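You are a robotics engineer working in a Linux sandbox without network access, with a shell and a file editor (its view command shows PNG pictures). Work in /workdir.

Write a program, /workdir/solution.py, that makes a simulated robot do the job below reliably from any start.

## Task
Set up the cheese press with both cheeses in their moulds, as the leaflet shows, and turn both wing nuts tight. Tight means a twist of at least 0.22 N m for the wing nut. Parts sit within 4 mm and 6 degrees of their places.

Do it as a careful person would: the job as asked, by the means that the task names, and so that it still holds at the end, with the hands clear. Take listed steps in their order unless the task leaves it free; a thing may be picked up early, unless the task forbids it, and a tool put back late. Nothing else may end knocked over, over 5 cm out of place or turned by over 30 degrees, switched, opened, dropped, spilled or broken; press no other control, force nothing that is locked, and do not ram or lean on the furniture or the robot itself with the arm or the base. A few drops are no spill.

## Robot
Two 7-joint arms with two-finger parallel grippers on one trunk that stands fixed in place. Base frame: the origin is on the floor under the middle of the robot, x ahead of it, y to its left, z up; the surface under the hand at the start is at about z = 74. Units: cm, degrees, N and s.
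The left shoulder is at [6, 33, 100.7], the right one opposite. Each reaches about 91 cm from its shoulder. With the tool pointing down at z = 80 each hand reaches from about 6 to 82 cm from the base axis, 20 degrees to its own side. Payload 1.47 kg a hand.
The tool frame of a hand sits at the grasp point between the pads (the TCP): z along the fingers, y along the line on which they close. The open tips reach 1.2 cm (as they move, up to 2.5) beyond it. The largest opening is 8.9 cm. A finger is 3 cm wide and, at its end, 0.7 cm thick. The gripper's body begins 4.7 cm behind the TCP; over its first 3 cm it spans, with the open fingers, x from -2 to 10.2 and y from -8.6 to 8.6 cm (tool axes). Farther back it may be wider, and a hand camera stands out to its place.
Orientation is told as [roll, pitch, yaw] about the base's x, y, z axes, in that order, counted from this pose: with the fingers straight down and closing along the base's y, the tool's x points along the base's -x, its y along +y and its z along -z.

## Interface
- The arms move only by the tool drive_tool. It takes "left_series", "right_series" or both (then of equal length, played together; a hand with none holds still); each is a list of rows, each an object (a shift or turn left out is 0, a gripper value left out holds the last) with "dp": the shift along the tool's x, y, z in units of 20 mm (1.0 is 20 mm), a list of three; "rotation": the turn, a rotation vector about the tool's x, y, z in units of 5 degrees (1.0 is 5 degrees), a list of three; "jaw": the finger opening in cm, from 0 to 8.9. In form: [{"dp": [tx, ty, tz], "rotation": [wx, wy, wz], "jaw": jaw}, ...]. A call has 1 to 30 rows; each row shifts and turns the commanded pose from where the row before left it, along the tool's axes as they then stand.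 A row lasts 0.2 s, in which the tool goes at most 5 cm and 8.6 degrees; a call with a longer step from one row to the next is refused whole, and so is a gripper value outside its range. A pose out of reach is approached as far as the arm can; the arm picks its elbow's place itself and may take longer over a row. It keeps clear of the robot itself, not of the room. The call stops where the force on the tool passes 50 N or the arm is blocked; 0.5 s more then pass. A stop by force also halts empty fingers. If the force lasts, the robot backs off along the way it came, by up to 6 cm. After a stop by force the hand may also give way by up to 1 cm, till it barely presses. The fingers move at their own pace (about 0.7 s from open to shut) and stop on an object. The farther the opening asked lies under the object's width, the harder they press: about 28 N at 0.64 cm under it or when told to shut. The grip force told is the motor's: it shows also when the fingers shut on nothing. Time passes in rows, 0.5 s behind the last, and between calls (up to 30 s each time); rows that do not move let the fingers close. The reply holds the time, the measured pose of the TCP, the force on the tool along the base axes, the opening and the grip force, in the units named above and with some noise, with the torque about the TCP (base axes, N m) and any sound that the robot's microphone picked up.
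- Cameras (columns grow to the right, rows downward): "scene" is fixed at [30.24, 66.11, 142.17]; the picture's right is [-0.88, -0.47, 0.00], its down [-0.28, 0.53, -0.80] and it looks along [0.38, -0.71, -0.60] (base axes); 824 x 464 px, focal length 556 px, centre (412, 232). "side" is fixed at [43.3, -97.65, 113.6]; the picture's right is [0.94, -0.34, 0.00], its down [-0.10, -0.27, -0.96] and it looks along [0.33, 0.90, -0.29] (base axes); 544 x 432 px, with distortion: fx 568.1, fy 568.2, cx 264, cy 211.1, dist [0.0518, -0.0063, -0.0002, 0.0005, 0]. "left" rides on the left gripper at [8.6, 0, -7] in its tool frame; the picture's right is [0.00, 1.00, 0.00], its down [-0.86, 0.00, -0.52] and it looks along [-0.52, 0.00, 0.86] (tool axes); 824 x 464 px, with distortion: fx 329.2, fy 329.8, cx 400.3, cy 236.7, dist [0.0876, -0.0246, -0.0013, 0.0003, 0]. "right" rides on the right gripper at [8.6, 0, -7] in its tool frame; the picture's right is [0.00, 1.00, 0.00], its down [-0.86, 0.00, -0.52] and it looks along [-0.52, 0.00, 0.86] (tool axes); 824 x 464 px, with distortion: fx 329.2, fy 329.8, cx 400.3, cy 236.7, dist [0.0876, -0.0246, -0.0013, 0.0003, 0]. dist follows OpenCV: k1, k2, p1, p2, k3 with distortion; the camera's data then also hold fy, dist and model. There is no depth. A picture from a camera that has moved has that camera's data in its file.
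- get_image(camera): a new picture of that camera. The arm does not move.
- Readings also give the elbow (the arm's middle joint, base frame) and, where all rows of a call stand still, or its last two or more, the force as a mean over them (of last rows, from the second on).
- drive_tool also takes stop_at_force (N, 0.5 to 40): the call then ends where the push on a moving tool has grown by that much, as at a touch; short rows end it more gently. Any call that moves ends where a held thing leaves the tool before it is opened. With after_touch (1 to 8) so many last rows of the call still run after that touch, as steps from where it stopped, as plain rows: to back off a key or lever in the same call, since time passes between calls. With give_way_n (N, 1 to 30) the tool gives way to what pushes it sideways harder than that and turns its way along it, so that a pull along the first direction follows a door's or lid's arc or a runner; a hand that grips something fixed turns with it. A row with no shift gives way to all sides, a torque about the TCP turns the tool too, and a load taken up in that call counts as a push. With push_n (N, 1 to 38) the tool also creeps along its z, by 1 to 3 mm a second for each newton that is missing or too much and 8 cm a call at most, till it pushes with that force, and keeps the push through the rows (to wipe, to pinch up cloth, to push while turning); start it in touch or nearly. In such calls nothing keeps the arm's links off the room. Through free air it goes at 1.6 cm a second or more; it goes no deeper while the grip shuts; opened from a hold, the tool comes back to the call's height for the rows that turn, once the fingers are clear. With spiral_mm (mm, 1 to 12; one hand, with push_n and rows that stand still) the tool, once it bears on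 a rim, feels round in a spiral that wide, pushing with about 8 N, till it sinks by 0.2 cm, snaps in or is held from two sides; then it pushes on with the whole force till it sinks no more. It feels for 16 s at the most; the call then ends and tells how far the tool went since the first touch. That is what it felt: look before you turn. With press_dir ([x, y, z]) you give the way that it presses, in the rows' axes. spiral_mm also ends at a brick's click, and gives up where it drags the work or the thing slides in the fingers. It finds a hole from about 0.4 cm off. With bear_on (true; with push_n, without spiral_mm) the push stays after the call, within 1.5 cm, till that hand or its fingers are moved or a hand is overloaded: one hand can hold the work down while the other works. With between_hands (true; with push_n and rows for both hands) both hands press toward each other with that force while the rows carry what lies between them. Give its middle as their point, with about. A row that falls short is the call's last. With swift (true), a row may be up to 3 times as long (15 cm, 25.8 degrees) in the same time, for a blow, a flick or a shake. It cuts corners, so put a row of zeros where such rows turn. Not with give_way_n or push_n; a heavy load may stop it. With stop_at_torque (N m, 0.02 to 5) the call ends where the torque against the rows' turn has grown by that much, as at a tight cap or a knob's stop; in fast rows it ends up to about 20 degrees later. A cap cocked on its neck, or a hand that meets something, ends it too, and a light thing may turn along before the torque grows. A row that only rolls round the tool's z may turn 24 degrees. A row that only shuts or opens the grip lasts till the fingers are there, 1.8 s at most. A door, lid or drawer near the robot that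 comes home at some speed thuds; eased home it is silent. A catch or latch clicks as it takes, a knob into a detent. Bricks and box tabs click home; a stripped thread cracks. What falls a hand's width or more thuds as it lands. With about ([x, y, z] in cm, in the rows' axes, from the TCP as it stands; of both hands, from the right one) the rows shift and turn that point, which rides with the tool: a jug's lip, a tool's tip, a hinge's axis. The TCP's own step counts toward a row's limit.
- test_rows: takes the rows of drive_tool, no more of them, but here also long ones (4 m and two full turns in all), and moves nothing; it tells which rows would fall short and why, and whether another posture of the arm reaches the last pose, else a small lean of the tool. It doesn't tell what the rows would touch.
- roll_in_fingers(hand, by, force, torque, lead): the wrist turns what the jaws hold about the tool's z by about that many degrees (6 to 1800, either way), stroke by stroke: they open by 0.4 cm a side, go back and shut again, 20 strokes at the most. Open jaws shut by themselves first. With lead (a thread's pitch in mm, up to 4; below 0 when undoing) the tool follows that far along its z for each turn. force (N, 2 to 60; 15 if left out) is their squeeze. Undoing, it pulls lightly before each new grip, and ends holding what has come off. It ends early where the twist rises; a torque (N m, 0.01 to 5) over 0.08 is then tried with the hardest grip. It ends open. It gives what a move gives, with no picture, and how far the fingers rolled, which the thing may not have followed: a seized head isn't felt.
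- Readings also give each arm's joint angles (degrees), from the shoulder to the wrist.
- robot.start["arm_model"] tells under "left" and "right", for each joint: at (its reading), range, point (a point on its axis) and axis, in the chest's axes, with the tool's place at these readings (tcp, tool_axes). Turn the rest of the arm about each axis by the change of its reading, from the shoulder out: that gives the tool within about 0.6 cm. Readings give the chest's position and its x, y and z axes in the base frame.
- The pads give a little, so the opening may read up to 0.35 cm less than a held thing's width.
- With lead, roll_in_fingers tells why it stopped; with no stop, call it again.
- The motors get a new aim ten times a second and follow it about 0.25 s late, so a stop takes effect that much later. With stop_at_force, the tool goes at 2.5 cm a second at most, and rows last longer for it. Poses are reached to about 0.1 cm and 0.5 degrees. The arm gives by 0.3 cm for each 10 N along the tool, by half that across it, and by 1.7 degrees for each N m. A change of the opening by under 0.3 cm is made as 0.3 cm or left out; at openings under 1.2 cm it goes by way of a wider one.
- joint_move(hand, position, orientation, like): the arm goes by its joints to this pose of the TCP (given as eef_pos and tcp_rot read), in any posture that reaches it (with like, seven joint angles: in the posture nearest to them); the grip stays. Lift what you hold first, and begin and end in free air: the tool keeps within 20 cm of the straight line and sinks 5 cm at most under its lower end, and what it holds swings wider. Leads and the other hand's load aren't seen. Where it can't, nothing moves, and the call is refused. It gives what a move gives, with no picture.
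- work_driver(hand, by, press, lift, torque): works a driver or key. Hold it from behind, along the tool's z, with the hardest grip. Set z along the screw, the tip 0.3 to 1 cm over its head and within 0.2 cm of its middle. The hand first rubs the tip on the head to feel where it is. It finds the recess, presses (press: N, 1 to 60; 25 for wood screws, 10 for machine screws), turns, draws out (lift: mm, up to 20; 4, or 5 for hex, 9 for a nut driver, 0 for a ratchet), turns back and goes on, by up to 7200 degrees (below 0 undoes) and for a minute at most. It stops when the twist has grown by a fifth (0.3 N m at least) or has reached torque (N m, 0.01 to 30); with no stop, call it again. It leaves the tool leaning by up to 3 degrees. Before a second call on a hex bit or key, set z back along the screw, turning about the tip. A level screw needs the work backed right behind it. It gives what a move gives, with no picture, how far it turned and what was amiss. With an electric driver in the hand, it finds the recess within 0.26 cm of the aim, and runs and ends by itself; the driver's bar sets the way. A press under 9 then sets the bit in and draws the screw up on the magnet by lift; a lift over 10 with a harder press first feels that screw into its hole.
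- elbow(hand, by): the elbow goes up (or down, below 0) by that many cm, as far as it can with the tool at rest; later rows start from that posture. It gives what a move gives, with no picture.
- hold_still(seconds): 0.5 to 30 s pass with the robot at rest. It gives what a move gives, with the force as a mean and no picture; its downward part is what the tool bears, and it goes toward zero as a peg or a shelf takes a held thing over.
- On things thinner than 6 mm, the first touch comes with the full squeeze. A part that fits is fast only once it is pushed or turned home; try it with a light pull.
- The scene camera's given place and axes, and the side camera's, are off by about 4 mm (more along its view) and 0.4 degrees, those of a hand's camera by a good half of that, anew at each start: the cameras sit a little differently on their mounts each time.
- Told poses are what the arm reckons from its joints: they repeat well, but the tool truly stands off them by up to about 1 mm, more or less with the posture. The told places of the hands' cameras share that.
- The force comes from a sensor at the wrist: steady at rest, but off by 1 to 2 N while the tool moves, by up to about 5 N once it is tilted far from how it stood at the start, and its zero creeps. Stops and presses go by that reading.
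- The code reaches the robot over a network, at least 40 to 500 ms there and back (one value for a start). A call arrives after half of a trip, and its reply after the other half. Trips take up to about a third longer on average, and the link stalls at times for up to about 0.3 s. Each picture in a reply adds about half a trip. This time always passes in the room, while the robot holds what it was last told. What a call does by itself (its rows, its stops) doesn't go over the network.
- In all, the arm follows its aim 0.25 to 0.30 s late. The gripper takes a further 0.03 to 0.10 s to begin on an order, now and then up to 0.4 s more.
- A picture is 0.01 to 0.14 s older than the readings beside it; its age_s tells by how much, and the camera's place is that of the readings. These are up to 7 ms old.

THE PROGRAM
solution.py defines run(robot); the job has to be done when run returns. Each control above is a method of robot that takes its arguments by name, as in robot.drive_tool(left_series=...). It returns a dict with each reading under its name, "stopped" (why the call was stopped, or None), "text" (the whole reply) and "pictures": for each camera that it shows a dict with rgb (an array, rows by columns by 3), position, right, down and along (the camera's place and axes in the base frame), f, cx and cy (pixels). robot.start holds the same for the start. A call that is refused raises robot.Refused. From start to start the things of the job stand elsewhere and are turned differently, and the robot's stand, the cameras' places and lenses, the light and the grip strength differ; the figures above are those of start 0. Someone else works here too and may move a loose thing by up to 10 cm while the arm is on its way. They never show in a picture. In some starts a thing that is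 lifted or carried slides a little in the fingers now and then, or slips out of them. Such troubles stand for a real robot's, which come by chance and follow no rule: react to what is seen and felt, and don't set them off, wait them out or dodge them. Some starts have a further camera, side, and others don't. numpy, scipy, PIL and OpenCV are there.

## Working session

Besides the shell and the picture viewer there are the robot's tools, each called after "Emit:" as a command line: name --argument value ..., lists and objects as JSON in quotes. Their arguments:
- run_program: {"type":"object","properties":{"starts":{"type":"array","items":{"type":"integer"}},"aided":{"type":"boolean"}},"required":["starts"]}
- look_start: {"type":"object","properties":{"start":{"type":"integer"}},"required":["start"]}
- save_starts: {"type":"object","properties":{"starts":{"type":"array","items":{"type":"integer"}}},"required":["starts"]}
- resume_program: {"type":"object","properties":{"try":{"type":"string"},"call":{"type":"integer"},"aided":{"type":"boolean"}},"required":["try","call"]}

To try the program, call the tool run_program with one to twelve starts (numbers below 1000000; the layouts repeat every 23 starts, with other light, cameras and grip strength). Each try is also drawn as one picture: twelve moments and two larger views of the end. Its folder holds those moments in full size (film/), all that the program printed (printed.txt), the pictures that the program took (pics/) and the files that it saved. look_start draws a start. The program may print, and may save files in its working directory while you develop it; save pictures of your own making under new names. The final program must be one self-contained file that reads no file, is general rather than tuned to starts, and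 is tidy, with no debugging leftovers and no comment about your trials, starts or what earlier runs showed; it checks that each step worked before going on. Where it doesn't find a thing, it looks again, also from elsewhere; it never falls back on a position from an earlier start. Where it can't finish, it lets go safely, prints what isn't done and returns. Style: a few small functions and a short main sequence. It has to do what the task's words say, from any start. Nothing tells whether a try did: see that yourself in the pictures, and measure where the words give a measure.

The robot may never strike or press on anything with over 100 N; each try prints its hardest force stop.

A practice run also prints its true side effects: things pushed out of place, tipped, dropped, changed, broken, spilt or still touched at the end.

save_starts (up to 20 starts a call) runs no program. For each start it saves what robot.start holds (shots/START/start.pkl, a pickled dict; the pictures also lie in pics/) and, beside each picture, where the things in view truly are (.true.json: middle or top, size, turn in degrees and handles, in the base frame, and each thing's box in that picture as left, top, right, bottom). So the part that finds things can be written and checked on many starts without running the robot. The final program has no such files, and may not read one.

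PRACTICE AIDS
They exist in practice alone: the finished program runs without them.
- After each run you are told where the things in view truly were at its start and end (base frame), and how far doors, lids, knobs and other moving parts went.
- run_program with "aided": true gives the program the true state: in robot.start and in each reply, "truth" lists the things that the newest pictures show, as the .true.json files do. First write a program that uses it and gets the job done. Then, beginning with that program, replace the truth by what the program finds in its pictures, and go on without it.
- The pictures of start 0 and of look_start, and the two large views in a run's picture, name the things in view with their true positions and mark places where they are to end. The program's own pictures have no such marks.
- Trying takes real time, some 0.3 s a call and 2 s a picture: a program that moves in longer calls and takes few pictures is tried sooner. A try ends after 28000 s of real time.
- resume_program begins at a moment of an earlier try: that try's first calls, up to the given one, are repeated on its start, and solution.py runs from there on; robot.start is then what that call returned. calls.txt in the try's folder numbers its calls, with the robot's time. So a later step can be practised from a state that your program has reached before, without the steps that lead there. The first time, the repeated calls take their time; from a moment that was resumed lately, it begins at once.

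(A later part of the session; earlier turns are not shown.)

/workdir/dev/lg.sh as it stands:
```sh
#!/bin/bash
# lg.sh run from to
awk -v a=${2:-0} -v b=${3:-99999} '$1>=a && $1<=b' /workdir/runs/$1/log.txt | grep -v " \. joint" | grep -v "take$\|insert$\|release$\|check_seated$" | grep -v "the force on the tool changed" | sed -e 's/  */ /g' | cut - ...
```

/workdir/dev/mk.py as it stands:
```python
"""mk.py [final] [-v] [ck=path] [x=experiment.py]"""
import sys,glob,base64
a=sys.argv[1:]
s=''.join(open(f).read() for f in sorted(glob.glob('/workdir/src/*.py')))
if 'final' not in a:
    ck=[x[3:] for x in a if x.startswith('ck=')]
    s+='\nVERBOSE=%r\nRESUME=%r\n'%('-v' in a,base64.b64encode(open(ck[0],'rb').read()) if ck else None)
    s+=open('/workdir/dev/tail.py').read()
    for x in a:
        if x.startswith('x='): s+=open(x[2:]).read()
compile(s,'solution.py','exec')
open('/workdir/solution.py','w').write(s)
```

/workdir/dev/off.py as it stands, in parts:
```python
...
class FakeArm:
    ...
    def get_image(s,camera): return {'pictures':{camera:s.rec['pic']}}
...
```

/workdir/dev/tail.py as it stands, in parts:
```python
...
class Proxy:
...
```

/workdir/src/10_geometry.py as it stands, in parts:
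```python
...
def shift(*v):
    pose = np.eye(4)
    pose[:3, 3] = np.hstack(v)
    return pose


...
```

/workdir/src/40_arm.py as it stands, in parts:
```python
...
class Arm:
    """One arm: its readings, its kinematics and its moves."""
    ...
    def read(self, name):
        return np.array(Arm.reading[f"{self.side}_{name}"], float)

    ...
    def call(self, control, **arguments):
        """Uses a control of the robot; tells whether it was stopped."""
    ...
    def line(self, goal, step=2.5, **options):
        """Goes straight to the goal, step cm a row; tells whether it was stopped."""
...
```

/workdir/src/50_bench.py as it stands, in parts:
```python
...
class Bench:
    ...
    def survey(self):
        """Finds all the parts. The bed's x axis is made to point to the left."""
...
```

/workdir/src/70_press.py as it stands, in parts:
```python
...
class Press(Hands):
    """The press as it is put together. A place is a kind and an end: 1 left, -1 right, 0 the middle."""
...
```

```bash
cd /workdir && dev/lg.sh 016_start5 160 345
```

```text
 165 423 refit follower [ 75.09 -18.13 74.9 ] y2.4 t0.0 s0.77 err [-0.01 -0.03 0. ] yaw 0.0 tilt 0
 174 442 refit follower [65.46 -4.4 86.12] y-32.1 t0.0 s0.71 err [-0.04 -0.1 -0.08] yaw 0.0 tilt 0
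 174 442 refit mould [69.14 -4.4 78.6 ] y-50.5 t0.0 s0.71 err [0.04 0. 0. ] yaw 0.0 tilt 0
 177 453 feel left 0.48 follower [69.17 -4.36 82.18] y-31.6 t0.3 s0.71 err [-0.04 -0.07 -0.02] yaw 0.0 tilt 0
 180 456 refit follower [69.23 -4.37 82.2 ] y-30.8 t0.0 s0.71 err [ 0.03 -0.07 0. ] yaw 0.0 tilt 0
 180 456 refit mould [68.67 -3.87 78.57] y-51.5 t7.5 s0.90 err [-0.28 0.16 -0.06] yaw 0.0 tilt 0
 180 456 TROUBLE in check_seated the follower does not sit in its place
 180 456 recover
 180 456 == follower -1
 180 456 plan ('left', array([69.23, -4.37, 82.2 ]), (25, 345, 225))
 187 476 refit follower [69.2 -4.29 82.2 ] y-30.7 t0.0 s0.82 err [-0. 0.01 0. ] yaw 0.0 tilt 0
 196 494 refit follower [66.05 -1.33 86.23] y-30.1 t0.0 s0.84 err [-0.05 -0.03 -0.07] yaw 0.0 tilt 0
 196 494 refit mould [68.66 -3.75 78.6 ] y-49.7 t0.0 s0.46 err [-0.44 0.55 0. ] yaw 0.0 tilt 0
 196 494 TROUBLE in insert the press is not seen where it was
 196 494 recover
 196 494 set_down
 201 509 feel left 1.50 follower [53.52 4.56 74.9 ] y-15.9 t0.3 s0.84 err [0.01 0.06 0. ] yaw 0.0 tilt 0
 203 512 == follower -1
 203 512 plan ('left', array([53.52, 4.56, 74.9 ]), (20, 345, 225))
 209 526 refit follower [52.72 3.3 74.9 ] y-15.8 t0.0 s0.02 err [0.02 5.5 0. ] yaw 0.0 tilt 0
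 209 526 TROUBLE in take the follower is not where it was
 209 526 recover
 209 526 search follower
 216 541 candidate follower [52.68 -2.15 74.9 ] y-1.1 t0.0 s0.84 err [-0.02 0.05 0. ] yaw 0.0 tilt 0
 216 541 == follower -1
 216 541 plan ('left', array([52.68, -2.15, 74.9 ]), (20, 330, 225))
 221 556 refit follower [52.67 -2.15 74.9 ] y0.9 t0.0 s0.87 err [-0.03 0.05 0. ] yaw 0.0 tilt 0
 230 574 refit follower [66.05 -1.3 86.21] y-13.8 t0.0 s0.80 err [-0.05 -0. 0.01] yaw 0.0 tilt 1
 230 574 refit mould [68.99 -4.13 78.6 ] y-52.0 t0.0 s0.54 err [-0.11 0.17 0. ] yaw 0.0 tilt 0
 233 586 feel left 0.51 follower [69.07 -4.2 82.19] y-14.3 t0.1 s0.80 err [-0.03 -0. -0.01] yaw 0.0 tilt 0
 236 589 refit follower [69.07 -4.22 82.2 ] y-14.2 t0.0 s0.80 err [-0.03 -0.02 0. ] yaw 0.0 tilt 0
 236 589 refit mould [69.09 -4.28 78.6 ] y-53.2 t0.0 s0.79 err [-0.01 0.02 0. ] yaw 0.0 tilt 0
 236 589 == bar 0
 236 589 plan ('right', array([ 69.94, -38.2 , 74.9 ]), (30, 180, 0))
 243 606 refit bar [ 69.85 -38.28 74.9 ] y98.9 t0.0 s0.94 err [-0.05 -0.08 0. ] yaw -0.1 tilt 0
 251 625 refit bar [65.29 0.5 91.99] y-90.1 t0.0 s0.90 err [-0.01 0. 0.29] yaw -0.1 tilt 1
 251 625 refit bed [68.95 0.46 74.9 ] y90.0 t0.0 s0.46 err [-0.05 -0.04 0.05] yaw 0.0 tilt 0
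 254 637 feel left 0.88 bar [69.01 0.49 87.38] y-89.7 t0.1 s0.90 err [ 0.01 -0.01 0.28] yaw 0.3 tilt 1
 257 640 refit bar [69. 0.48 87. ] y-90.0 t0.0 s0.91 err [-0. -0.02 0. ] yaw 0.0 tilt 0
 257 640 refit bed [68.99 0.47 74.9 ] y90.0 t0.0 s0.52 err [-0.01 -0.03 0.05] yaw 0.0 tilt 0
 257 640 == wing nut -1
 257 640 plan None
 257 640 inspect
 263 654 refit wing nut [ 56.25 -22.52 75.79] y-44.3 t86.9 s0.90 err [ 0.02 -0.09 0.06] yaw 0.7 tilt 90
 269 668 refit wing nut [ 56.29 -22.47 75.85] y-45.5 t92.2 s0.90 err [ 0.03 -0. 0. ] yaw -0.5 tilt 90
 272 675 feel left 0.45 None
 275 681 set_down
 276 681 heard: thud
 276 681 . drive r {} [54.6, -24.09, 93.34] gap 0.0 22.4 F [0.9, 0.1, -0.7] T [-0.02, 0.14, 0.0] stopped in row 6 (right hand): the held thing left the tool; the commande
 276 683 TROUBLE in set_down the wing nut slipped out of the fingers
 276 683 recover
 276 683 search wing nut
 283 695 candidate wing nut [ 56.82 -22.65 76.21] y39.0 t117.8 s0.78 err [-0.01 0.02 -0.05] yaw -0.0 tilt 120
 283 695 == wing nut -1
 283 695 plan None
 283 695 inspect
 288 709 refit wing nut [ 56.8 -22.71 76.31] y39.5 t119.0 s0.75 err [-0.04 -0.02 0.03] yaw 0.5 tilt 120
 294 721 refit wing nut [ 56.76 -22.71 76.36] y40.0 t120.6 s0.82 err [-0.08 -0. 0.05] yaw 1.0 tilt 120
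 297 729 feel left 0.42 None
 300 735 set_down
 301 735 . drive r {} [58.19, -24.5, 89.52] gap 0.0 20.0 F [0.5, 0.2, -0.7] T [-0.03, 0.08, 0.01] stopped in row 4 (right hand): the held thing left the tool; the command
 301 737 TROUBLE in set_down the wing nut slipped out of the fingers
 301 737 recover
 301 737 search wing nut
 308 750 candidate wing nut [ 60.45 -28.04 75.87] y-153.4 t91.8 s0.76 err [-0. -0.07 0.03] yaw -0.4 tilt 90
 308 750 == wing nut -1
 308 750 plan None
 308 750 inspect
 313 762 refit wing nut [ 60.41 -27.99 75.21] y-153.1 t87.4 s0.88 err [-0.02 -0.02 -0.53] yaw -0.1 tilt 90
 319 776 refit wing nut [ 60.46 -28.07 75.83] y-152.4 t91.5 s0.90 err [-0. -0.11 0. ] yaw 0.6 tilt 90
 322 784 feel left 0.46 None
 325 789 set_down
 330 806 feel left 1.40 wing nut [ 61.26 -27.6 75.15] y139.7 t23.3 s0.90 err [-0.06 -0.03 -0.05] yaw -1.3 tilt 22
 332 810 plan ('right', array([ 61.26, -27.6 , 74.9 ]), (5, 180, 315))
 338 825 refit wing nut [ 61.23 -27.65 74.9 ] y145.2 t0.0 s0.88 err [-0.07 -0.05 0. ] yaw 0.2 tilt 0
```

```bash
cd /workdir && dev/lg.sh 016_start12 135 400 | grep -v " roll "; grep -c . runs/012_start0/printed.txt; tail -30 runs/012_start0/printed.txt | cut -c1-200
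```

```text
 137 300 refit mould [64.18 0.24 78.6 ] y121.4 t0.0 s0.85 err [ 0.08 -0.06 0. ] yaw 0.0 tilt 0
 137 300 refit drain board [64.1 -4.51 77.6 ] y90.0 t0.0 s0.65 err [ 0. -0.11 0. ] yaw -0.0 tilt 0
 137 300 == follower 1
 137 300 plan ('right', array([ 57.64, -22.82, 74.9 ]), (20, 30, 300))
 144 316 refit follower [ 57.64 -22.85 74.9 ] y-1.3 t0.0 s0.00 err [-7.86 4.65 0. ] yaw 0.0 tilt 0
 144 316 TROUBLE in take the follower is not where it was
 144 316 recover
 144 316 search follower
 151 329 candidate follower [ 65.6 -27.48 74.9 ] y-1.5 t0.0 s0.79 err [0.1 0.02 0. ] yaw 0.0 tilt 0
 151 329 == follower 1
 151 329 plan ('right', array([ 65.6 , -27.48, 74.9 ]), (20, 0, 300))
 156 341 refit follower [ 65.55 -27.47 74.9 ] y-2.5 t0.0 s0.71 err [0.05 0.03 0. ] yaw 0.0 tilt 0
 165 357 refit follower [61. -1.61 86.13] y29.2 t0.0 s0.75 err [ 0. -0.01 0.03] yaw 0.0 tilt 0
 165 357 refit mould [64.15 0.34 78.6 ] y120.8 t0.0 s0.82 err [0.05 0.04 0. ] yaw 0.0 tilt 0
 168 367 feel left 0.50 follower [64.21 0.4 82.19] y29.2 t0.1 s0.75 err [ 0.01 -0. -0.01] yaw 0.0 tilt 0
 171 370 refit follower [63.98 0.35 82.2 ] y29.3 t0.0 s0.52 err [-0.22 -0.05 0. ] yaw 0.0 tilt 0
 171 370 refit mould [64.15 0.34 78.6 ] y119.9 t0.0 s0.87 err [0.05 0.04 0. ] yaw 0.0 tilt 0
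 171 370 == follower -1
 171 370 plan ('right', array([ 71.35, -25.49, 74.9 ]), (25, 0, 270))
 177 380 refit follower [ 71.33 -25.45 74.9 ] y3.4 t0.0 s0.75 err [0.03 0.05 0. ] yaw 0.0 tilt 0
 186 395 refit follower [60.48 -9.23 86.13] y0.3 t0.0 s0.71 err [0.08 0.07 0.03] yaw 0.0 tilt 0
 186 395 refit mould [64.17 -9.25 78.6 ] y-76.6 t0.0 s0.78 err [0.07 0.05 0. ] yaw 0.0 tilt 0
 189 405 feel left 0.50 follower [64.2 -9.28 82.2 ] y0.2 t0.0 s0.71 err [0.1 0.02 0. ] yaw 0.0 tilt 0
 192 407 refit follower [63.43 -9. 82.58] y0.7 t6.9 s0.72 err [-0.4 0.21 0.36] yaw 0.0 tilt 0
 192 407 refit mould [64.12 -9.25 78.6 ] y-78.4 t0.0 s0.87 err [0.02 0.05 0. ] yaw 0.0 tilt 0
 192 407 TROUBLE in check_seated the follower does not sit in its place
 192 407 recover
 192 407 == follower -1
 192 407 plan ('right', array([63.43, -9. , 82.58]), (25, 345, 270))
 198 419 refit follower [63.86 -9.17 82.58] y1.2 t6.9 s0.69 err [0.03 0.05 0.36] yaw 0.0 tilt 0
 207 433 refit follower [60.64 -9.26 86.2 ] y13.2 t0.0 s0.64 err [ 0.14 -0.06 0.4 ] yaw 0.0 tilt 7
 207 433 refit mould [64.19 -9.24 78.6 ] y-78.0 t0.0 s0.84 err [0.09 0.06 0. ] yaw 0.0 tilt 0
 210 442 feel left 1.08 follower [64.24 -9.27 82.78] y13.5 t0.1 s0.64 err [ 0.24 -0.07 0.38] yaw 0.0 tilt 6
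 213 445 refit follower [60.49 -9.25 86.21] y13.0 t0.0 s0.72 err [ 0.19 -0.05 0.41] yaw 0.0 tilt 6
 213 445 refit mould [64.2 -9.23 78.6 ] y-78.6 t0.0 s0.84 err [ 0. -0.03 0. ] yaw 0.0 tilt 0
 216 453 feel left 1.08 follower [64.22 -9.22 82.78] y13.0 t0.0 s0.72 err [ 0.22 -0.02 0.38] yaw 0.0 tilt 6
 219 456 refit follower [60.48 -9.24 86.2 ] y12.7 t0.0 s0.68 err [ 0.18 -0.04 0.3 ] yaw 0.0 tilt 6
 219 456 refit mould [64.2 -9.22 78.6 ] y-79.1 t0.0 s0.83 err [-0. -0.02 0. ] yaw 0.0 tilt 0
 222 465 feel left 1.04 follower [64.23 -9.18 82.74] y12.6 t0.1 s0.68 err [0.13 0.02 0.34] yaw 0.0 tilt 5
 224 468 TROUBLE in insert the follower does not go into its place
 224 468 recover
 224 468 set_down
 229 480 feel left 2.03 follower [48.54 -0.46 75.43] y50.1 t0.1 s0.68 err [0.14 0.14 0.33] yaw 0.0 tilt 4
 231 483 == follower -1
 231 483 plan ('right', array([48.54, -0.46, 74.9 ]), (20, 345, 255))
 237 494 refit follower [48.4 -0.54 74.9 ] y52.4 t0.0 s0.68 err [0. 0.06 0. ] yaw 0.0 tilt 0
 246 510 refit follower [60.64 -8.26 86.25] y0.2 t0.0 s0.76 err [ 0.04 0.04 -0.05] yaw 0.0 tilt 0
 246 510 refit mould [64.2 -9.17 78.6 ] y-79.4 t0.0 s0.77 err [0. 0.03 0. ] yaw 0.0 tilt 0
 249 519 feel left 0.51 follower [64.27 -9.14 82.2 ] y0.2 t0.1 s0.76 err [-0.03 0.05 0. ] yaw 0.0 tilt 0
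 252 522 refit follower [63.48 -8.7 82.34] y-0.4 t8.1 s0.74 err [-0.42 0.35 0.12] yaw 0.0 tilt 0
 252 522 refit mould [64.19 -9.19 78.6 ] y-82.0 t0.0 s0.86 err [-0.01 0.01 0. ] yaw 0.0 tilt 0
 252 522 TROUBLE in check_seated the follower does not sit in its place
 252 522 recover
 252 522 == follower -1
 252 522 plan ('right', array([63.48, -8.7 , 82.34]), (20, 345, 255))
 258 534 refit follower [64.33 -9.19 82.2 ] y1.6 t0.0 s0.76 err [0.13 0.01 0. ] yaw 0.0 tilt 0
 267 548 refit follower [60.52 -8.15 86.26] y1.4 t0.0 s0.70 err [0.02 0.05 0.06] yaw 0.0 tilt 0
 267 548 refit mould [64.22 -9.17 78.6 ] y-80.6 t0.0 s0.76 err [0.02 0.03 0. ] yaw 0.0 tilt 0
 270 558 feel left 0.50 follower [64.2 -9.15 82.2 ] y1.9 t0.0 s0.70 err [ 0. 0.05 -0. ] yaw 0.0 tilt 0
 273 561 refit follower [64.24 -9.16 82.2 ] y2.4 t0.0 s0.69 err [0.04 0.04 0. ] yaw 0.0 tilt 0
 273 561 refit mould [64.19 -9.18 78.6 ] y-83.1 t0.0 s0.83 err [-0.01 0.02 0. ] yaw 0.0 tilt 0
 273 561 == bar 0
 273 561 plan ('right', array([ 60.55, -34.53, 74.9 ]), (30, 0, 0))
 279 571 refit bar [ 60.56 -34.46 74.9 ] y0.0 t0.0 s0.94 err [0.06 0.04 0. ] yaw 0.0 tilt 0
 287 585 refit bar [60.31 -4.63 92.07] y89.9 t0.0 s0.89 err [ 0.01 -0.03 -0.03] yaw -0.1 tilt 1
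 287 585 refit bed [64.03 -4.45 74.9 ] y90.0 t0.0 s0.54 err [0.03 0.05 0.05] yaw 0.0 tilt 0
 290 591 feel left 3.36 bar [64.01 -4.42 89.86] y89.9 t0.2 s0.89 err [ 0.01 -0.03 -0.04] yaw -0.1 tilt 0
 293 594 refit bar [60.31 -4.49 92.05] y89.9 t0.0 s0.89 err [0.01 0.01 0.05] yaw -0.1 tilt 1
 293 594 refit bed [64.03 -4.46 74.9 ] y90.1 t0.0 s0.59 err [0.03 0.04 0.05] yaw 0.1 tilt 0
 297 606 feel left 0.55 bar [64.07 -4.5 87.05] y89.9 t0.1 s0.89 err [ 0.07 -0. 0.05] yaw -0.1 tilt 0
 300 609 refit bar [64.07 -4.46 87. ] y89.9 t0.0 s0.83 err [0.07 0.04 0. ] yaw -0.1 tilt 0
 300 609 refit bed [64.07 -4.49 74.9 ] y90.2 t0.0 s0.54 err [0.07 0.01 0.05] yaw 0.2 tilt 0
 300 609 == wing nut -1
 300 609 plan None
 300 609 inspect
 307 623 refit wing nut [ 40.94 -20.51 74.89] y-13.9 t86.7 s0.91 err [-0.05 0.03 0.06] yaw 0.1 tilt 90
 307 623 shove
 316 646 plan None
 316 646 inspect
 323 659 refit wing nut [ 38.44 -18.17 74.9 ] y-29.4 t87.9 s0.84 err [-0.05 -0.01 0.04] yaw -0.4 tilt 90
 329 670 refit wing nut [ 38.45 -18.09 74.99] y-30.1 t92.1 s0.91 err [-0.04 0.07 0.05] yaw -1.1 tilt 90
 332 676 feel left 0.46 None
 335 681 set_down
 340 698 feel left 1.49 wing nut [48.16 -8.5 75.25] y91.3 t24.0 s0.91 err [-0.07 -0.02 0.05] yaw 0.3 tilt 22
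 342 700 plan ('right', array([48.16, -8.5 , 74.9 ]), (0, 0, 315))
 349 718 refit wing nut [48.31 -8.71 74.9 ] y96.7 t0.0 s0.92 err [ 0.01 -0.11 0. ] yaw -0.3 tilt 0
 357 732 refit wing nut [ 61.34 -18.7 92.02] y45.4 t0.0 s0.87 err [-0.16 -0.1 -0.08] yaw 0.4 tilt 1
 357 732 refit bar [64.03 -4.53 87. ] y89.8 t0.0 s0.88 err [ 0.03 -0.03 0. ] yaw -0.2 tilt 0
 357 732 refit bed [64.07 -4.47 74.9 ] y89.8 t0.0 s0.69 err [0.07 0.03 0.05] yaw -0.2 tilt 0
 360 738 feel left 0.97 wing nut [ 63.97 -16.08 89.87] y44.9 t0.0 s0.87 err [-0.13 -0.08 -0.03] yaw -0.1 tilt 1
 363 741 refit wing nut [ 61.46 -18.71 92.08] y44.8 t0.0 s0.86 err [-0.14 -0.11 -0.02] yaw -0.2 tilt 1
 363 741 refit bar [64.04 -4.53 87. ] y89.8 t0.0 s0.89 err [ 0.04 -0.03 0. ] yaw -0.2 tilt 0
 363 741 refit bed [63.97 -4.5 74.9 ] y90.0 t0.0 s0.74 err [-0.03 0. 0.05] yaw -0.0 tilt 0
 366 748 feel left 0.95 wing nut [ 63.99 -16.14 89.85] y45.3 t0.1 s0.86 err [-0.11 -0.14 -0.05] yaw 0.3 tilt 0
 369 751 refit wing nut [ 61.35 -18.7 92.02] y45.4 t0.0 s0.86 err [-0.05 -0.1 0.02] yaw 0.4 tilt 1
 369 751 refit bar [64.06 -4.52 87. ] y89.9 t0.0 s0.88 err [ 0.06 -0.02 0. ] yaw -0.1 tilt 0
 369 751 refit bed [64.16 -4.47 74.9 ] y89.7 t0.0 s0.66 err [0.16 0.03 0.05] yaw -0.3 tilt 0
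 372 757 feel left 1.00 wing nut [ 64.09 -16.12 89.9 ] y44.9 t0.5 s0.86 err [-0.11 -0.11 0. ] yaw -0.1 tilt 1
 374 761 TROUBLE in insert the wing nut does not go into its place
 374 761 recover
 374 761 set_down
 379 773 feel left 1.48 wing nut [ 60.63 -28.51 74.88] y5.1 t0.3 s0.86 err [-0.08 -0.01 -0.02] yaw 0.1 tilt 0
 381 775 == wing nut -1
 381 775 plan ('right', array([ 60.63, -28.51, 74.9 ]), (5, 0, 315))
 387 785 refit wing nut [ 60.71 -28.45 74.9 ] y5.0 t0.0 s0.90 err [0.01 0.05 0. ] yaw 0.0 tilt 0
 395 799 refit wing nut [ 61.31 -18.81 91.94] y44.8 t0.0 s0.86 err [-0.09 -0.11 0.04] yaw -0.2 tilt 0
 395 799 refit bar [64.04 -4.5 87. ] y89.8 t0.0 s0.89 err [ 0.04 -0. 0. ] yaw -0.2 tilt 0
 395 799 refit bed [64.01 -4.47 74.9 ] y90.0 t0.0 s0.44 err [0.01 0.03 0.05] yaw -0.0 tilt 0
 398 806 feel left 0.90 wing nut [ 64. -16.05 89.8 ] y45.3 t0.0 s0.86 err [-0.1 -0.05 -0. ] yaw 0.3 tilt 0
21
85 trouble insert the cheese does not go into its place
Traceback (most recent call last):
  File "solution.py", line 1030, in run
    try: (EXPERIMENT if 'EXPERIMENT' in globals() else final_run)(robot)
         ~~~~~~~~~~~~~~~~~~~~~~~~~~~~~~~~~~~~~~~~~~~~~~~~~~~~~~~~^^^^^^^
  File "solution.py", line 946, in run
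    press.fit_part(kind, end)
    ~~~~~~~~~~~~~~^^^^^^^^^^^
  File "solution.py", line 983, in f
    try: r=inner(s,*a,**k)
           ~~~~~^^^^^^^^^^
  File "solution.py", line 931, in fit_part
    self.insert(arm, end, putting)
    ~~~~~~~~~~~^^^^^^^^^^^^^^^^^^^
  File "solution.py", line 983, in f
    try: r=inner(s,*a,**k)
           ~~~~~^^^^^^^^^^
  File "solution.py", line 918, in insert
    raise Trouble(f"the {kind} does not go into its place")
<run_path>.Trouble: the cheese does not go into its place

calls 85 sim 168.7 real 127
```

```bash
cd /workdir && cat tmp/m.py; python3 - <<'E'
import cv2,numpy as np,glob
fs=['runs/016_start1/v0182.jpg','runs/016_start12/v0192.jpg','runs/016_start12/v0207.jpg','runs/016_start5/v0180.jpg']
ims=[cv2.imread(f)[100:620,300:950] for f in fs]
cv2.imwrite('tmp/a.png',np.vstack([np.hstack(ims[:2]),np.hstack(ims[2:])]))
E
```

```text
#!/usr/bin/env python3
# m.py out cols scale [rot] files...
import sys,cv2,numpy as np
out=sys.argv[1]; cols=int(sys.argv[2]); sc=float(sys.argv[3]); fs=sys.argv[4:]
rot=False
if fs[0]=='rot': rot=True; fs=fs[1:]
ims=[]
for f in fs:
    crop=None
    if ':' in f:
        f,c=f.split(':'); crop=list(map(int,c.split(',')))
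    im=cv2.imread(f)
    if crop: im=im[crop[1]:crop[3],crop[0]:crop[2]]
    if rot: im=im[::-1,::-1]
    im=cv2.resize(im,None,fx=sc,fy=sc,interpolation=cv2.INTER_CUBIC if sc>1 else cv2.INTER_AREA)
    cv2.putText(im,f.split('/')[-1][:-4],(4,16),0,0.5,(0,0,255),1); ims.append(im)
h=max(i.shape[0] for i in ims); w=max(i.shape[1] for i in ims)
ims=[cv2.copyMakeBorder(i,0,h-i.shape[0],0,w-i.shape[1],0) for i in ims]
while len(ims)%cols: ims.append(ims[0]*0)
cv2.imwrite(out,np.vstack([np.hstack(ims[k:k+cols]) for k in range(0,len(ims),cols)]))
```

View /workdir/tmp/a.png

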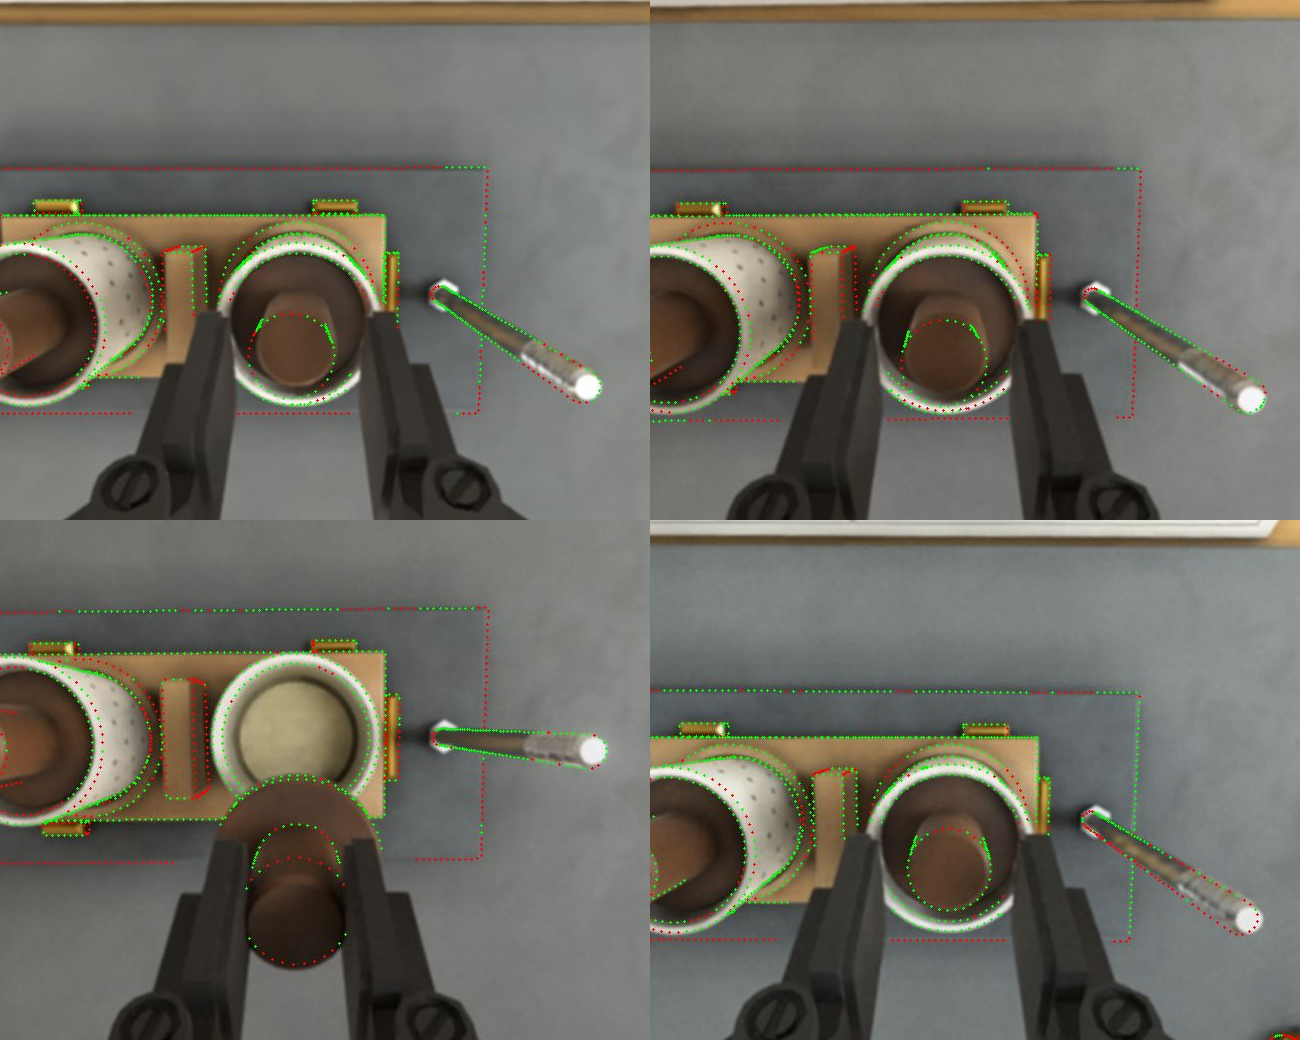

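```bash
cd /workdir && for r in 005 006 007 008; do echo == $r; wc -l runs/${r}_start0/printed.txt; done; tail -42 runs/008_start0/printed.txt | cut -c1-220; dev/lg.sh 016_start12 398 530 | cut -c1-150 | grep -v "roll 208 tw -115"
```

```text
== 005
28 runs/005_start0/printed.txt
== 006
31 runs/006_start0/printed.txt
== 007
40 runs/007_start0/printed.txt
== 008
36 runs/008_start0/printed.txt
start 42.6 [67.35, -22.65, 92.16] [0.1, 0.0, 69.9] 1.79 [-1.4, -0.3, 4.7] [0.01, 0.14, 0.01] [([67.3, -22.7, 90.6], 71.0, 0)] 119.6 []
dict_keys(['stopped', 'text', 'time', 'left_eef_pos', 'left_tcp_rot', 'left_contact_force', 'left_mean force', 'left_ft_torque', 'left_finger_gap', 'left_grasp_force', 'left_joint angles', 'left_elbow', 'right_eef_pos', 
open 44.4 [67.35, -22.65, 92.16] [0.2, 0.0, 69.9] 5.62 [0.5, -0.3, 0.0] [0.04, 0.08, 0.01] [([67.3, -22.7, 90.6], 71.0, 0)] 119.6 []
back 46.9 [67.33, -22.67, 91.9] [0.3, 0.0, -110.0] 5.62 [0.1, -0.5, -0.3] [0.07, 0.02, 0.0] [([67.3, -22.7, 90.6], 71.0, 0)] -49.9 []
shut 48.2 [67.33, -22.66, 91.87] [0.3, 0.0, -110.1] 1.79 [0.7, -0.5, -0.2] [0.05, 0.04, -0.01] [([67.3, -22.7, 90.6], 71.0, 0)] -49.9 []
turn 49.4 [67.31, -22.63, 91.86] [0.2, 0.1, -155.0] 1.79 [-1.7, -0.2, 3.3] [-0.02, 0.07, 0.03] [([67.3, -22.7, 90.5], 26.0, 0)] -7.9 []
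turn 50.6 [67.3, -22.6, 91.82] [-0.3, 0.0, 160.0] 1.79 [-2.4, 0.2, 3.3] [0.09, 0.06, 0.03] [([67.3, -22.7, 90.5], -18.0, 0)] 34.0 []
turn 51.8 [67.33, -22.57, 91.8] [0.0, -0.2, 115.0] 1.79 [-1.1, 1.4, 2.5] [0.03, 0.04, 0.0] [([67.3, -22.7, 90.5], -63.0, 0)] 76.3 []
turn 53.0 [67.35, -22.57, 91.78] [-0.2, -0.3, 69.8] 1.79 [0.8, 3.3, 2.1] [0.06, 0.06, 0.03] [([67.3, -22.7, 90.5], -108.0, 0)] 118.9 []
shut 57.9 [67.35, -22.64, 91.69] [0.1, -0.1, -109.9] 1.79 [-0.1, -0.8, 0.2] [0.12, 0.04, 0.0] [([67.3, -22.7, 90.5], -108.0, 0)] -50.7 []
turn 59.1 [67.34, -22.63, 91.67] [0.0, 0.0, -155.1] 1.79 [-1.5, -0.2, 3.0] [-0.06, 0.07, 0.04] [([67.3, -22.7, 90.5], -153.0, 0)] -8.5 []
turn 60.3 [67.34, -22.61, 91.66] [0.0, 0.0, 159.9] 1.79 [-2.5, 0.8, 2.9] [0.02, 0.04, 0.04] [([67.3, -22.7, 90.5], 162.0, 0)] 33.7 []
turn 61.5 [67.35, -22.6, 91.64] [-0.1, -0.1, 115.0] 1.79 [-2.0, 1.0, 3.2] [-0.02, 0.11, 0.04] [([67.3, -22.7, 90.4], 117.0, 0)] 75.8 []
turn 62.7 [67.36, -22.6, 91.61] [0.0, -0.2, 70.0] 1.79 [-1.0, 1.4, 1.9] [0.06, 0.04, 0.03] [([67.3, -22.7, 90.4], 72.0, 0)] 118.0 []
shut 67.0 [67.29, -22.7, 91.54] [0.0, 0.0, -110.0] 2.18 [-0.1, 0.0, -0.2] [-0.01, -0.01, 0.0] [([67.3, -22.7, 90.4], 72.0, 0)] -52.1 []
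fork 69.5 [67.37, -22.68, 91.46] [-0.2, 0.1, 70.0] 2.22 [0.1, -0.1, -0.1] [0.03, 0.06, 0.02] [([67.3, -22.7, 90.4], -80.0, 0)] 117.7 []
shut 73.8 [67.37, -22.67, 91.48] [0.1, 0.0, -109.9] 2.18 [-0.1, 0.0, 0.0] [0.01, 0.01, 0.0] [([67.3, -22.7, 90.4], -80.0, 0)] -51.6 []
fork 76.1 [67.37, -22.7, 91.44] [-0.1, 0.0, 69.9] 2.22 [0.1, -0.1, 0.2] [0.04, 0.05, 0.03] [([67.3, -22.7, 90.3], 100.0, 0)] 118.2 []
shut 80.8 [67.38, -22.69, 91.46] [0.1, 0.0, -109.9] 2.22 [-0.3, -0.1, -0.1] [0.02, 0.04, 0.0] [([67.3, -22.7, 90.3], 100.0, 0)] -52.1 []
fork 83.1 [67.37, -22.69, 91.42] [-0.1, -0.1, 69.7] 2.26 [-0.1, 0.4, -0.2] [-0.01, 0.07, 0.03] [([67.3, -22.7, 90.3], -80.0, 0)] 117.9 []
shut 87.5 [67.37, -22.67, 91.44] [0.1, 0.0, -109.8] 2.15 [0.4, -0.4, 0.2] [0.07, 0.04, 0.01] [([67.3, -22.7, 90.3], -80.0, 0)] -51.8 []
fork 89.9 [67.37, -22.71, 91.46] [-0.1, -0.2, 70.1] 2.18 [0.3, -0.6, 0.0] [-0.04, 0.04, 0.03] [([67.3, -22.7, 90.2], 100.0, 0)] 117.1 []
shut 94.2 [67.36, -22.64, 91.43] [0.1, 0.0, -110.0] 2.18 [0.6, 0.0, -0.3] [-0.01, 0.07, 0.01] [([67.3, -22.7, 90.2], 100.0, 0)] -51.8 []
fork 96.5 [67.37, -22.68, 91.45] [-0.1, -0.1, 70.0] 2.18 [-0.6, -0.5, -0.1] [0.04, 0.01, 0.03] [([67.3, -22.7, 90.1], -80.0, 0)] 117.9 []
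shut 101.2 [67.37, -22.66, 91.44] [0.0, 0.0, -109.9] 2.18 [-0.3, -0.1, 0.2] [0.0, 0.02, 0.0] [([67.3, -22.7, 90.1], -80.0, 0)] -52.2 []
fork 104.1 [67.36, -22.67, 91.47] [-0.1, -0.2, 70.1] 2.22 [0.0, 0.3, -0.5] [-0.02, 0.05, 0.02] [([67.3, -22.7, 90.1], 100.0, 0)] 117.3 []
shut 108.3 [67.35, -22.68, 91.49] [0.2, 0.0, -110.0] 2.22 [0.6, 0.0, 0.4] [-0.02, 0.02, 0.01] [([67.3, -22.7, 90.1], 100.0, 0)] -51.8 []
fork 110.7 [67.37, -22.69, 91.45] [-0.1, -0.1, 69.9] 2.22 [0.9, -0.7, 0.2] [-0.01, 0.02, 0.03] [([67.3, -22.7, 90.0], -80.0, 0)] 118.2 []
shut 114.7 [67.37, -22.68, 91.51] [0.0, 0.0, -109.8] 2.22 [0.5, 0.2, 0.4] [-0.04, 0.03, 0.01] [([67.3, -22.7, 90.0], -80.0, 0)] -52.2 []
fork 117.0 [67.39, -22.72, 91.48] [0.0, -0.1, 69.8] 2.26 [0.6, 0.3, -0.5] [-0.01, 0.04, 0.04] [([67.3, -22.7, 89.9], 100.0, 0)] 117.8 []
shut 121.2 [67.38, -22.67, 91.53] [0.2, 0.0, -109.9] 2.15 [0.1, 0.3, 0.2] [-0.03, 0.07, 0.0] [([67.3, -22.7, 89.9], 99.0, 0)] -51.6 []
fork 123.5 [67.38, -22.68, 91.49] [0.0, -0.1, 69.7] 2.18 [-0.5, -0.1, 0.2] [0.01, 0.07, 0.04] [([67.3, -22.7, 89.9], -81.0, 0)] 117.6 []
shut 127.7 [67.38, -22.68, 91.44] [0.0, -0.1, -110.0] 2.18 [0.6, 0.1, 0.3] [-0.01, 0.1, 0.0] [([67.3, -22.7, 89.9], -81.0, 0)] -51.9 []
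fork 130.4 [67.37, -22.67, 91.47] [-0.1, 0.2, 69.8] 2.18 [0.0, 0.0, -0.5] [0.05, 0.02, 0.04] [([67.3, -22.7, 89.8], 100.0, 0)] 118.1 []
shut 134.7 [67.35, -22.71, 91.5] [0.1, -0.1, -110.0] 2.18 [0.8, -0.2, -0.4] [0.01, 0.0, 0.02] [([67.3, -22.7, 89.8], 100.0, 0)] -51.5 []
fork 135.9 [67.23, -22.39, 91.47] [-0.2, 0.0, -136.9] 2.22 [-1.9, 3.5, 0.0] [0.13, 0.11, 0.04] [([66.5, -23.1, 89.8], 66.0, 0)] -26.4 ['stopped in row 3 (right hand): the torque grew by the amount asked; the commanded po
 398 806 feel left 0.90 wing nut [ 64. -16.05 89.8 ] y45.3 t0.0 s0.86 err [-0.1 -0.05 -0. ] yaw 0.3 tilt 0
 401 809 refit wing nut [ 61.39 -18.74 91.96] y45.0 t0.0 s0.87 err [-0.01 -0.04 -0.04] yaw -0.0 tilt 0
 401 809 refit bar [64.04 -4.51 87. ] y89.9 t0.0 s0.89 err [ 0.04 -0.01 0. ] yaw -0.1 tilt 0
 401 809 refit bed [64.01 -4.47 74.9 ] y90.0 t0.0 s0.38 err [0.01 0.03 0.05] yaw 0.0 tilt 0
 404 816 feel left 0.40 wing nut [ 63.99 -16.15 89.3 ] y45.5 t0.1 s0.87 err [-0.01 -0.05 -0. ] yaw 0.5 tilt 0
 404 816 start_thread
 409 824 refit wing nut [ 64.07 -16.06 89.4 ] y-14.7 t0.0 s0.91 err [0.07 0.04 0.1 ] yaw -0.7 tilt 0
 409 824 refit bar [64.02 -4.49 87. ] y89.9 t0.0 s0.84 err [-0.08 0.01 0. ] yaw -0.1 tilt 0
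 409 824 == -1
 416 836 roll 84 tw -115 T [-0.08 0.04 0.02] F [-0.7 -0.5 0.5] 2.23 False [([64.0, -16.1, 90.4], -71.0)]
 497 1062 . drive r {'stop_at_torque': 0.12} [64.04, -16.01, 91.74] gap 2.32 2.5 F [-1.1, 0.2, 0.9] T [-0.05, -0.05, 0.08] stopped in row 13 (right ha
 497 1066 roll 208 tw 41 T [-0.05 -0.05 0.08] F [-1.1 0.2 0.9] 2.32 True [([64.0, -16.1, 89.4], 89.0)]
 498 1067 roll 2 tw 40 T [ 0.02 -0.02 0.19] F [-0.2 -0.2 0.3] 2.39 False [([64.0, -16.1, 89.4], 89.0)]
 499 1068 roll 2 tw 38 T [ 0.01 -0.08 0.31] F [-0.2 0.4 0.5] 2.52 False [([64.0, -16.1, 89.4], 89.0)]
 500 1070 roll 2 tw 38 T [ 0.05 -0.03 0.71] F [-0.5 0.1 0.7] 2.56 False [([64.0, -16.1, 89.4], 88.0)]
 503 1072 refit wing nut [ 64.15 -15.92 88.6 ] y88.1 t0.0 s0.89 err [0.15 0.18 0.4 ] yaw -0.9 tilt 0
 503 1072 == wing nut 1
 503 1072 plan None
 503 1072 inspect
 509 1082 refit wing nut [42.25 20.92 73.73] y11.7 t86.4 s0.84 err [ 0.01 -0.05 -1.1 ] yaw -0.3 tilt 90
 509 1082 shove
 509 1082 TROUBLE in shove the wing nut can't be got at
 509 1082 recover
 509 1082 == wing nut 1
 509 1082 plan None
 509 1082 inspect
 515 1092 refit wing nut [42.22 20.9 73.68] y12.9 t84.4 s0.85 err [-0. -0.06 -1.11] yaw 0.9 tilt 90
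 515 1092 shove
 515 1092 TROUBLE in shove the wing nut can't be got at
 515 1092 recover
 515 1092 == wing nut 1
 515 1092 plan None
 515 1092 inspect
 521 1101 refit wing nut [42.26 20.94 73.81] y12.1 t85.7 s0.84 err [ 0.02 -0.03 -1. ] yaw 0.1 tilt 90
 521 1101 shove
 521 1101 TROUBLE in shove the wing nut can't be got at
 521 1101 recover
 521 1101 == wing nut 1
 521 1101 plan None
 521 1101 inspect
 527 1111 refit wing nut [42.23 20.9 73.6 ] y12.3 t84.2 s0.82 err [-0. -0.06 -1.18] yaw 0.3 tilt 90
 527 1111 shove
 527 1111 TROUBLE in shove the wing nut can't be got at
 527 1111 Traceback (most recent call last):
```

```bash
cd /workdir && ls runs/008_start0 runs/008_start0/film runs/016_start1/film; python3 tmp/m.py tmp/a.png 2 0.8 runs/008_start0/film/$(ls runs/008_start0/film | tail -1) runs/016_start1/film/$(ls runs/016_start1/film | tail -1)
```

```text
runs/008_start0:
calls.txt
film
film.png
printed.txt
solution.py

runs/008_start0/film:
00_0s.png
01_11s.png
02_25s.png
03_36s.png
04_48s.png
05_62s.png
06_72s.png
07_86s.png
08_100s.png
09_114s.png
10_126s.png
11_136s.png

runs/016_start1/film:
00_0s.png
01_44s.png
02_98s.png
03_160s.png
04_227s.png
05_318s.png
06_443s.png
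07_611s.png
08_795s.png
09_989s.png
10_1156s.png
11_1312s.png
```

View /workdir/tmp/a.png

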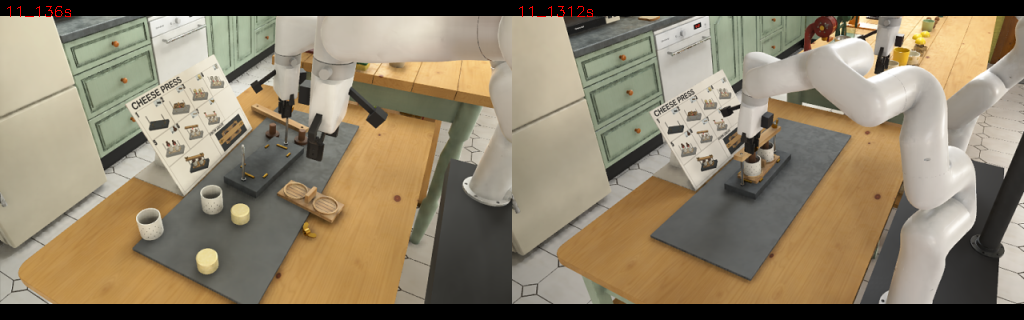

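```bash
cd /workdir && sed -n 58,68p runs/016_start0/calls.txt | cut -c1-200; ls runs/016_start0/ck*; cat > tmp/x1.py <<'E'

def EXPERIMENT(robot):
    p=Press(robot); p.survey(); arm=p.arms[0]
    print(arm.read('eef_pos'),arm.read('tcp_rot'),arm.read('joint angles'),arm.read('elbow'),p.arms[1].read('eef_pos'))
    def tryit(pos,rot,like=None):
        try:
            k=dict(hand='left',position=pos,orientation=rot)
            if like: k['like']=like
            Arm.reading=robot.joint_move(**k); print('OK',pos,rot,like,arm.read('joint angles')); return True
        except robot.Refused as e: print('no',pos,rot,like,e)
    pos,rot=arm.read('eef_pos').tolist(),arm.read('tcp_rot').tolist()
    tryit([pos[0],pos[1],pos[2]+1],rot)
    tryit([62.95,-16.9,99.5],[0,38,-167.7],[50.6,48.5,-1.4,51.9,-35.8,64.6,73.6])
    tryit([62.95,-16.9,99.5],[0,38,-167.7])
E
python3 dev/mk.py ck=runs/016_start0/ck0052.pkl x=tmp/x1.py
```

```text
58 147.8 s drive_tool
59 148.0 s get_image
60 149.3 s drive_tool
61 151.9 s drive_tool
62 153.8 s drive_tool
63 155.7 s drive_tool
64 158.0 s drive_tool
runs/016_start0/ck0031.pkl
runs/016_start0/ck0052.pkl
```

Emit:
resume_program --try "016_start0" --call 64 --aided true

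```text
start 0: the program ran to its end; ended at 159 s after 3 calls; force stops 0; side effects: cp cheese1 is still touched; picture: runs/017_start0/film.png
truly, at the start (base frame, cm): press bed middle [67.9, -11.1, 82.4], turned 87.0 degrees; drain board middle [50.1, -3.7, 76.8], turned -9.0 degrees; cheese mould middle [73.0, 11.3, 77.7], turned 93.0 degrees; small round cheese middle [64.0, 11.5, 76.7], turned -90.0 degrees; follower middle [74.5, -29.5, 77.3], turned -90.0 degrees; cheese mould middle [81.7, 26.1, 77.7], turned -3.0 degrees; small round cheese middle [63.1, 28.0, 76.7], turned -120.0 degrees; follower middle [63.8, -30.8, 77.3], turned -68.0 degrees; press bar middle [77.5, -41.0, 75.7], turned -17.0 degrees; wing nut middle [46.5, 6.9, 74.9], turned -31.0 degrees; wing nut middle [53.2, -24.6, 75.8], turned 83.0 degrees; cheese press parts board middle [65.5, -9.5, 74.4], turned -90.0 degrees
truly, at the end (base frame, cm): press bed middle [67.9, -11.1, 82.4], turned 87.0 degrees; drain board middle [67.9, -11.1, 79.5], turned -92.0 degrees; cheese mould middle [73.0, 11.3, 77.7], turned 93.0 degrees; small round cheese middle [64.0, 11.5, 76.7], turned -90.0 degrees; follower middle [74.5, -29.5, 77.3], turned -90.0 degrees; cheese mould middle [81.7, 26.1, 77.7], turned -3.0 degrees; small round cheese middle [63.2, 28.0, 98.4], turned -120.0 degrees; follower middle [63.8, -30.8, 77.3], turned -68.0 degrees; press bar middle [77.5, -41.0, 75.7], turned -17.0 degrees; wing nut middle [46.5, 6.9, 74.9], turned -31.0 degrees; wing nut middle [53.3, -24.3, 75.8], turned 83.0 degrees; sponge middle [58.5, -75.5, 89.6]
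[61.92 27.94 99.44] [  -0.2   37.9 -178.2] [  63.2   35.5  -83.6  101.4 -120.8  -44.4  141.8] [ 18.61  19.71 124.21] [ 36.01 -41.97 105.99]
OK [61.92, 27.94, 100.44] [-0.2, 37.9, -178.2] None [  63.3   35.8  -84.7  100.  -121.4  -46.   142.8]
54 refused
no [62.95, -16.9, 99.5] [0, 38, -167.7] [50.6, 48.5, -1.4, 51.9, -35.8, 64.6, 73.6] it found no way there; nothing moved
55 refused
no [62.95, -16.9, 99.5] [0, 38, -167.7] None it found no way there; nothing moved
calls 55 sim 159.0 real 3
```

```bash
cd /workdir && sed -n 269,278p runs/016_start5/calls.txt | cut -c1-200; ls runs/016_start5/ck*; cat > tmp/x1.py <<'E'

def EXPERIMENT(robot):
    p=Press(robot); p.survey(); arm=p.arms[1]
    def st(tag):
        robot.get_image(camera='right')
        print(tag,arm.read('eef_pos'),arm.gap,arm.read('grasp_force'),arm.read('contact_force'),[(t['centre'],t['yaw'],t['tilt']) for t in Proxy.truth if t['name']=='wing nut' and t['centre'][1]<0])
    st('start')
    for i in range(3):
        arm.call('hold_still',seconds=4); st('held')
    for i in range(5):
        arm.line(shift(0,0,3.5)@arm.pose,1); st('up')
E
python3 dev/mk.py ck=runs/016_start5/ck0257.pkl x=tmp/x1.py
```

```text
269 668.2 s get_image
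270 670.4 s drive_tool
271 673.2 s drive_tool
272 675.4 s drive_tool
273 676.8 s drive_tool
274 678.7 s drive_tool
275 680.8 s drive_tool
276 683.3 s drive_tool
277 685.1 s drive_tool
278 687.2 s joint_move
runs/016_start5/ck0031.pkl
runs/016_start5/ck0051.pkl
runs/016_start5/ck0072.pkl
runs/016_start5/ck0093.pkl
runs/016_start5/ck0115.pkl
runs/016_start5/ck0137.pkl
runs/016_start5/ck0159.pkl
runs/016_start5/ck0180.pkl
runs/016_start5/ck0203.pkl
runs/016_start5/ck0216.pkl
runs/016_start5/ck0236.pkl
runs/016_start5/ck0257.pkl
runs/016_start5/ck0283.pkl
runs/016_start5/ck0308.pkl
runs/016_start5/ck0360.pkl
runs/016_start5/ck0451.pkl
runs/016_start5/ck0515.pkl
runs/016_start5/ck0553.pkl
runs/016_start5/ck0591.pkl
```

Emit:
resume_program --try "016_start5" --call 275 --aided true

```text
start 5: the program ran to its end; ended at 713 s after 17 calls; force stops 0; side effects: none; picture: runs/018_start5/film.png
truly, at the start (base frame, cm): press bed middle [69.0, 0.5, 82.4], turned -90.0 degrees; drain board middle [48.1, 19.3, 76.8], turned 9.0 degrees; cheese mould middle [72.9, 20.5, 77.7], turned 52.0 degrees; small round cheese middle [63.6, 19.8, 76.7], turned -19.0 degrees; follower middle [75.1, -18.1, 77.3], turned 46.0 degrees; cheese mould middle [80.8, 29.6, 77.7], turned -19.0 degrees; small round cheese middle [64.0, 31.0, 76.7], turned -90.0 degrees; follower middle [65.0, -19.5, 77.3], turned -90.0 degrees; press bar middle [69.9, -38.2, 75.7], turned -81.0 degrees; wing nut middle [58.6, 38.3, 75.8], turned 18.0 degrees; wing nut middle [55.3, -23.1, 75.8], turned -45.0 degrees; cheese press parts board middle [65.5, 0.5, 74.4], turned -90.0 degrees
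truly, at the end (base frame, cm): press bed middle [69.0, 0.5, 82.4], turned -90.0 degrees; drain board middle [69.0, 0.5, 79.5], turned 90.0 degrees; cheese mould middle [69.1, -4.3, 81.4], turned 4.0 degrees; small round cheese middle [69.0, 5.2, 80.4], turned -2.0 degrees; follower middle [69.1, -4.2, 84.6], turned 12.0 degrees; cheese mould middle [69.0, 5.3, 81.4], turned 50.0 degrees; small round cheese middle [69.1, -4.3, 80.4], turned -68.0 degrees; follower middle [69.1, 5.3, 84.6], turned -76.0 degrees; press bar middle [69.0, 0.5, 87.8], turned 90.0 degrees; wing nut middle [58.8, 38.4, 75.8], turned 18.0 degrees; wing nut middle [57.8, -23.4, 75.7], turned -130.0 degrees; cheese press parts board middle [65.5, 0.5, 74.4], turned -90.0 degrees; sponge middle [58.5, -65.5, 89.6]
start [ 54.59 -24.08  81.24] 4.51 27.9 [ 0.9  0.4 -0.8] [([55.4, -23.3, 79.7], -45.0, 90)]
held [ 54.6  -24.08  81.23] 4.51 28.0 [ 0.6  0.3 -0.9] [([55.4, -23.3, 79.7], -45.0, 90)]
held [ 54.6  -24.08  81.23] 4.51 27.6 [ 0.7  0.4 -0.9] [([55.4, -23.3, 79.7], -45.0, 90)]
held [ 54.6  -24.08  81.23] 4.51 28.0 [ 0.8  0.3 -0.7] [([55.4, -23.3, 79.7], -45.0, 90)]
up [ 54.65 -24.08  84.77] 4.51 28.1 [ 0.8  0.2 -0.5] [([55.4, -23.3, 83.2], -45.0, 90)]
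up [ 54.65 -24.07  88.21] 1.28 3.3 [ 0.5  0.4 -0.6] [([57.8, -23.4, 75.7], -130.0, 120)]
up [ 54.64 -24.08  91.72] 0.0 23.4 [0.5 0.3 0. ] [([57.8, -23.4, 75.7], -130.0, 120)]
up [ 54.65 -24.08  95.19] 0.0 23.1 [ 0.6  0.3 -0.6] [([57.8, -23.4, 75.7], -130.0, 120)]
up [ 54.63 -24.08  98.63] 0.0 22.6 [ 0.7  0.3 -0.5] [([57.8, -23.4, 75.7], -130.0, 120)]
calls 274 sim 711.8 real 41
```

```bash
cd /workdir && ls src runs | tail -22 && grep -n "own = " src/70_press.py && git status 2>/dev/null | head -3; mkdir -p tmp/bak && cp -r src tmp/bak/src_016
```

```text
014_start3
014_start5
015_start0
015_start1
015_start12
015_start5
016_start0
016_start1
016_start12
016_start5
017_start0
018_start5

src:
10_geometry.py
20_shapes.py
30_vision.py
40_arm.py
50_bench.py
60_handling.py
70_press.py
90_run.py
124:        own = self.arms[end < 0]
```

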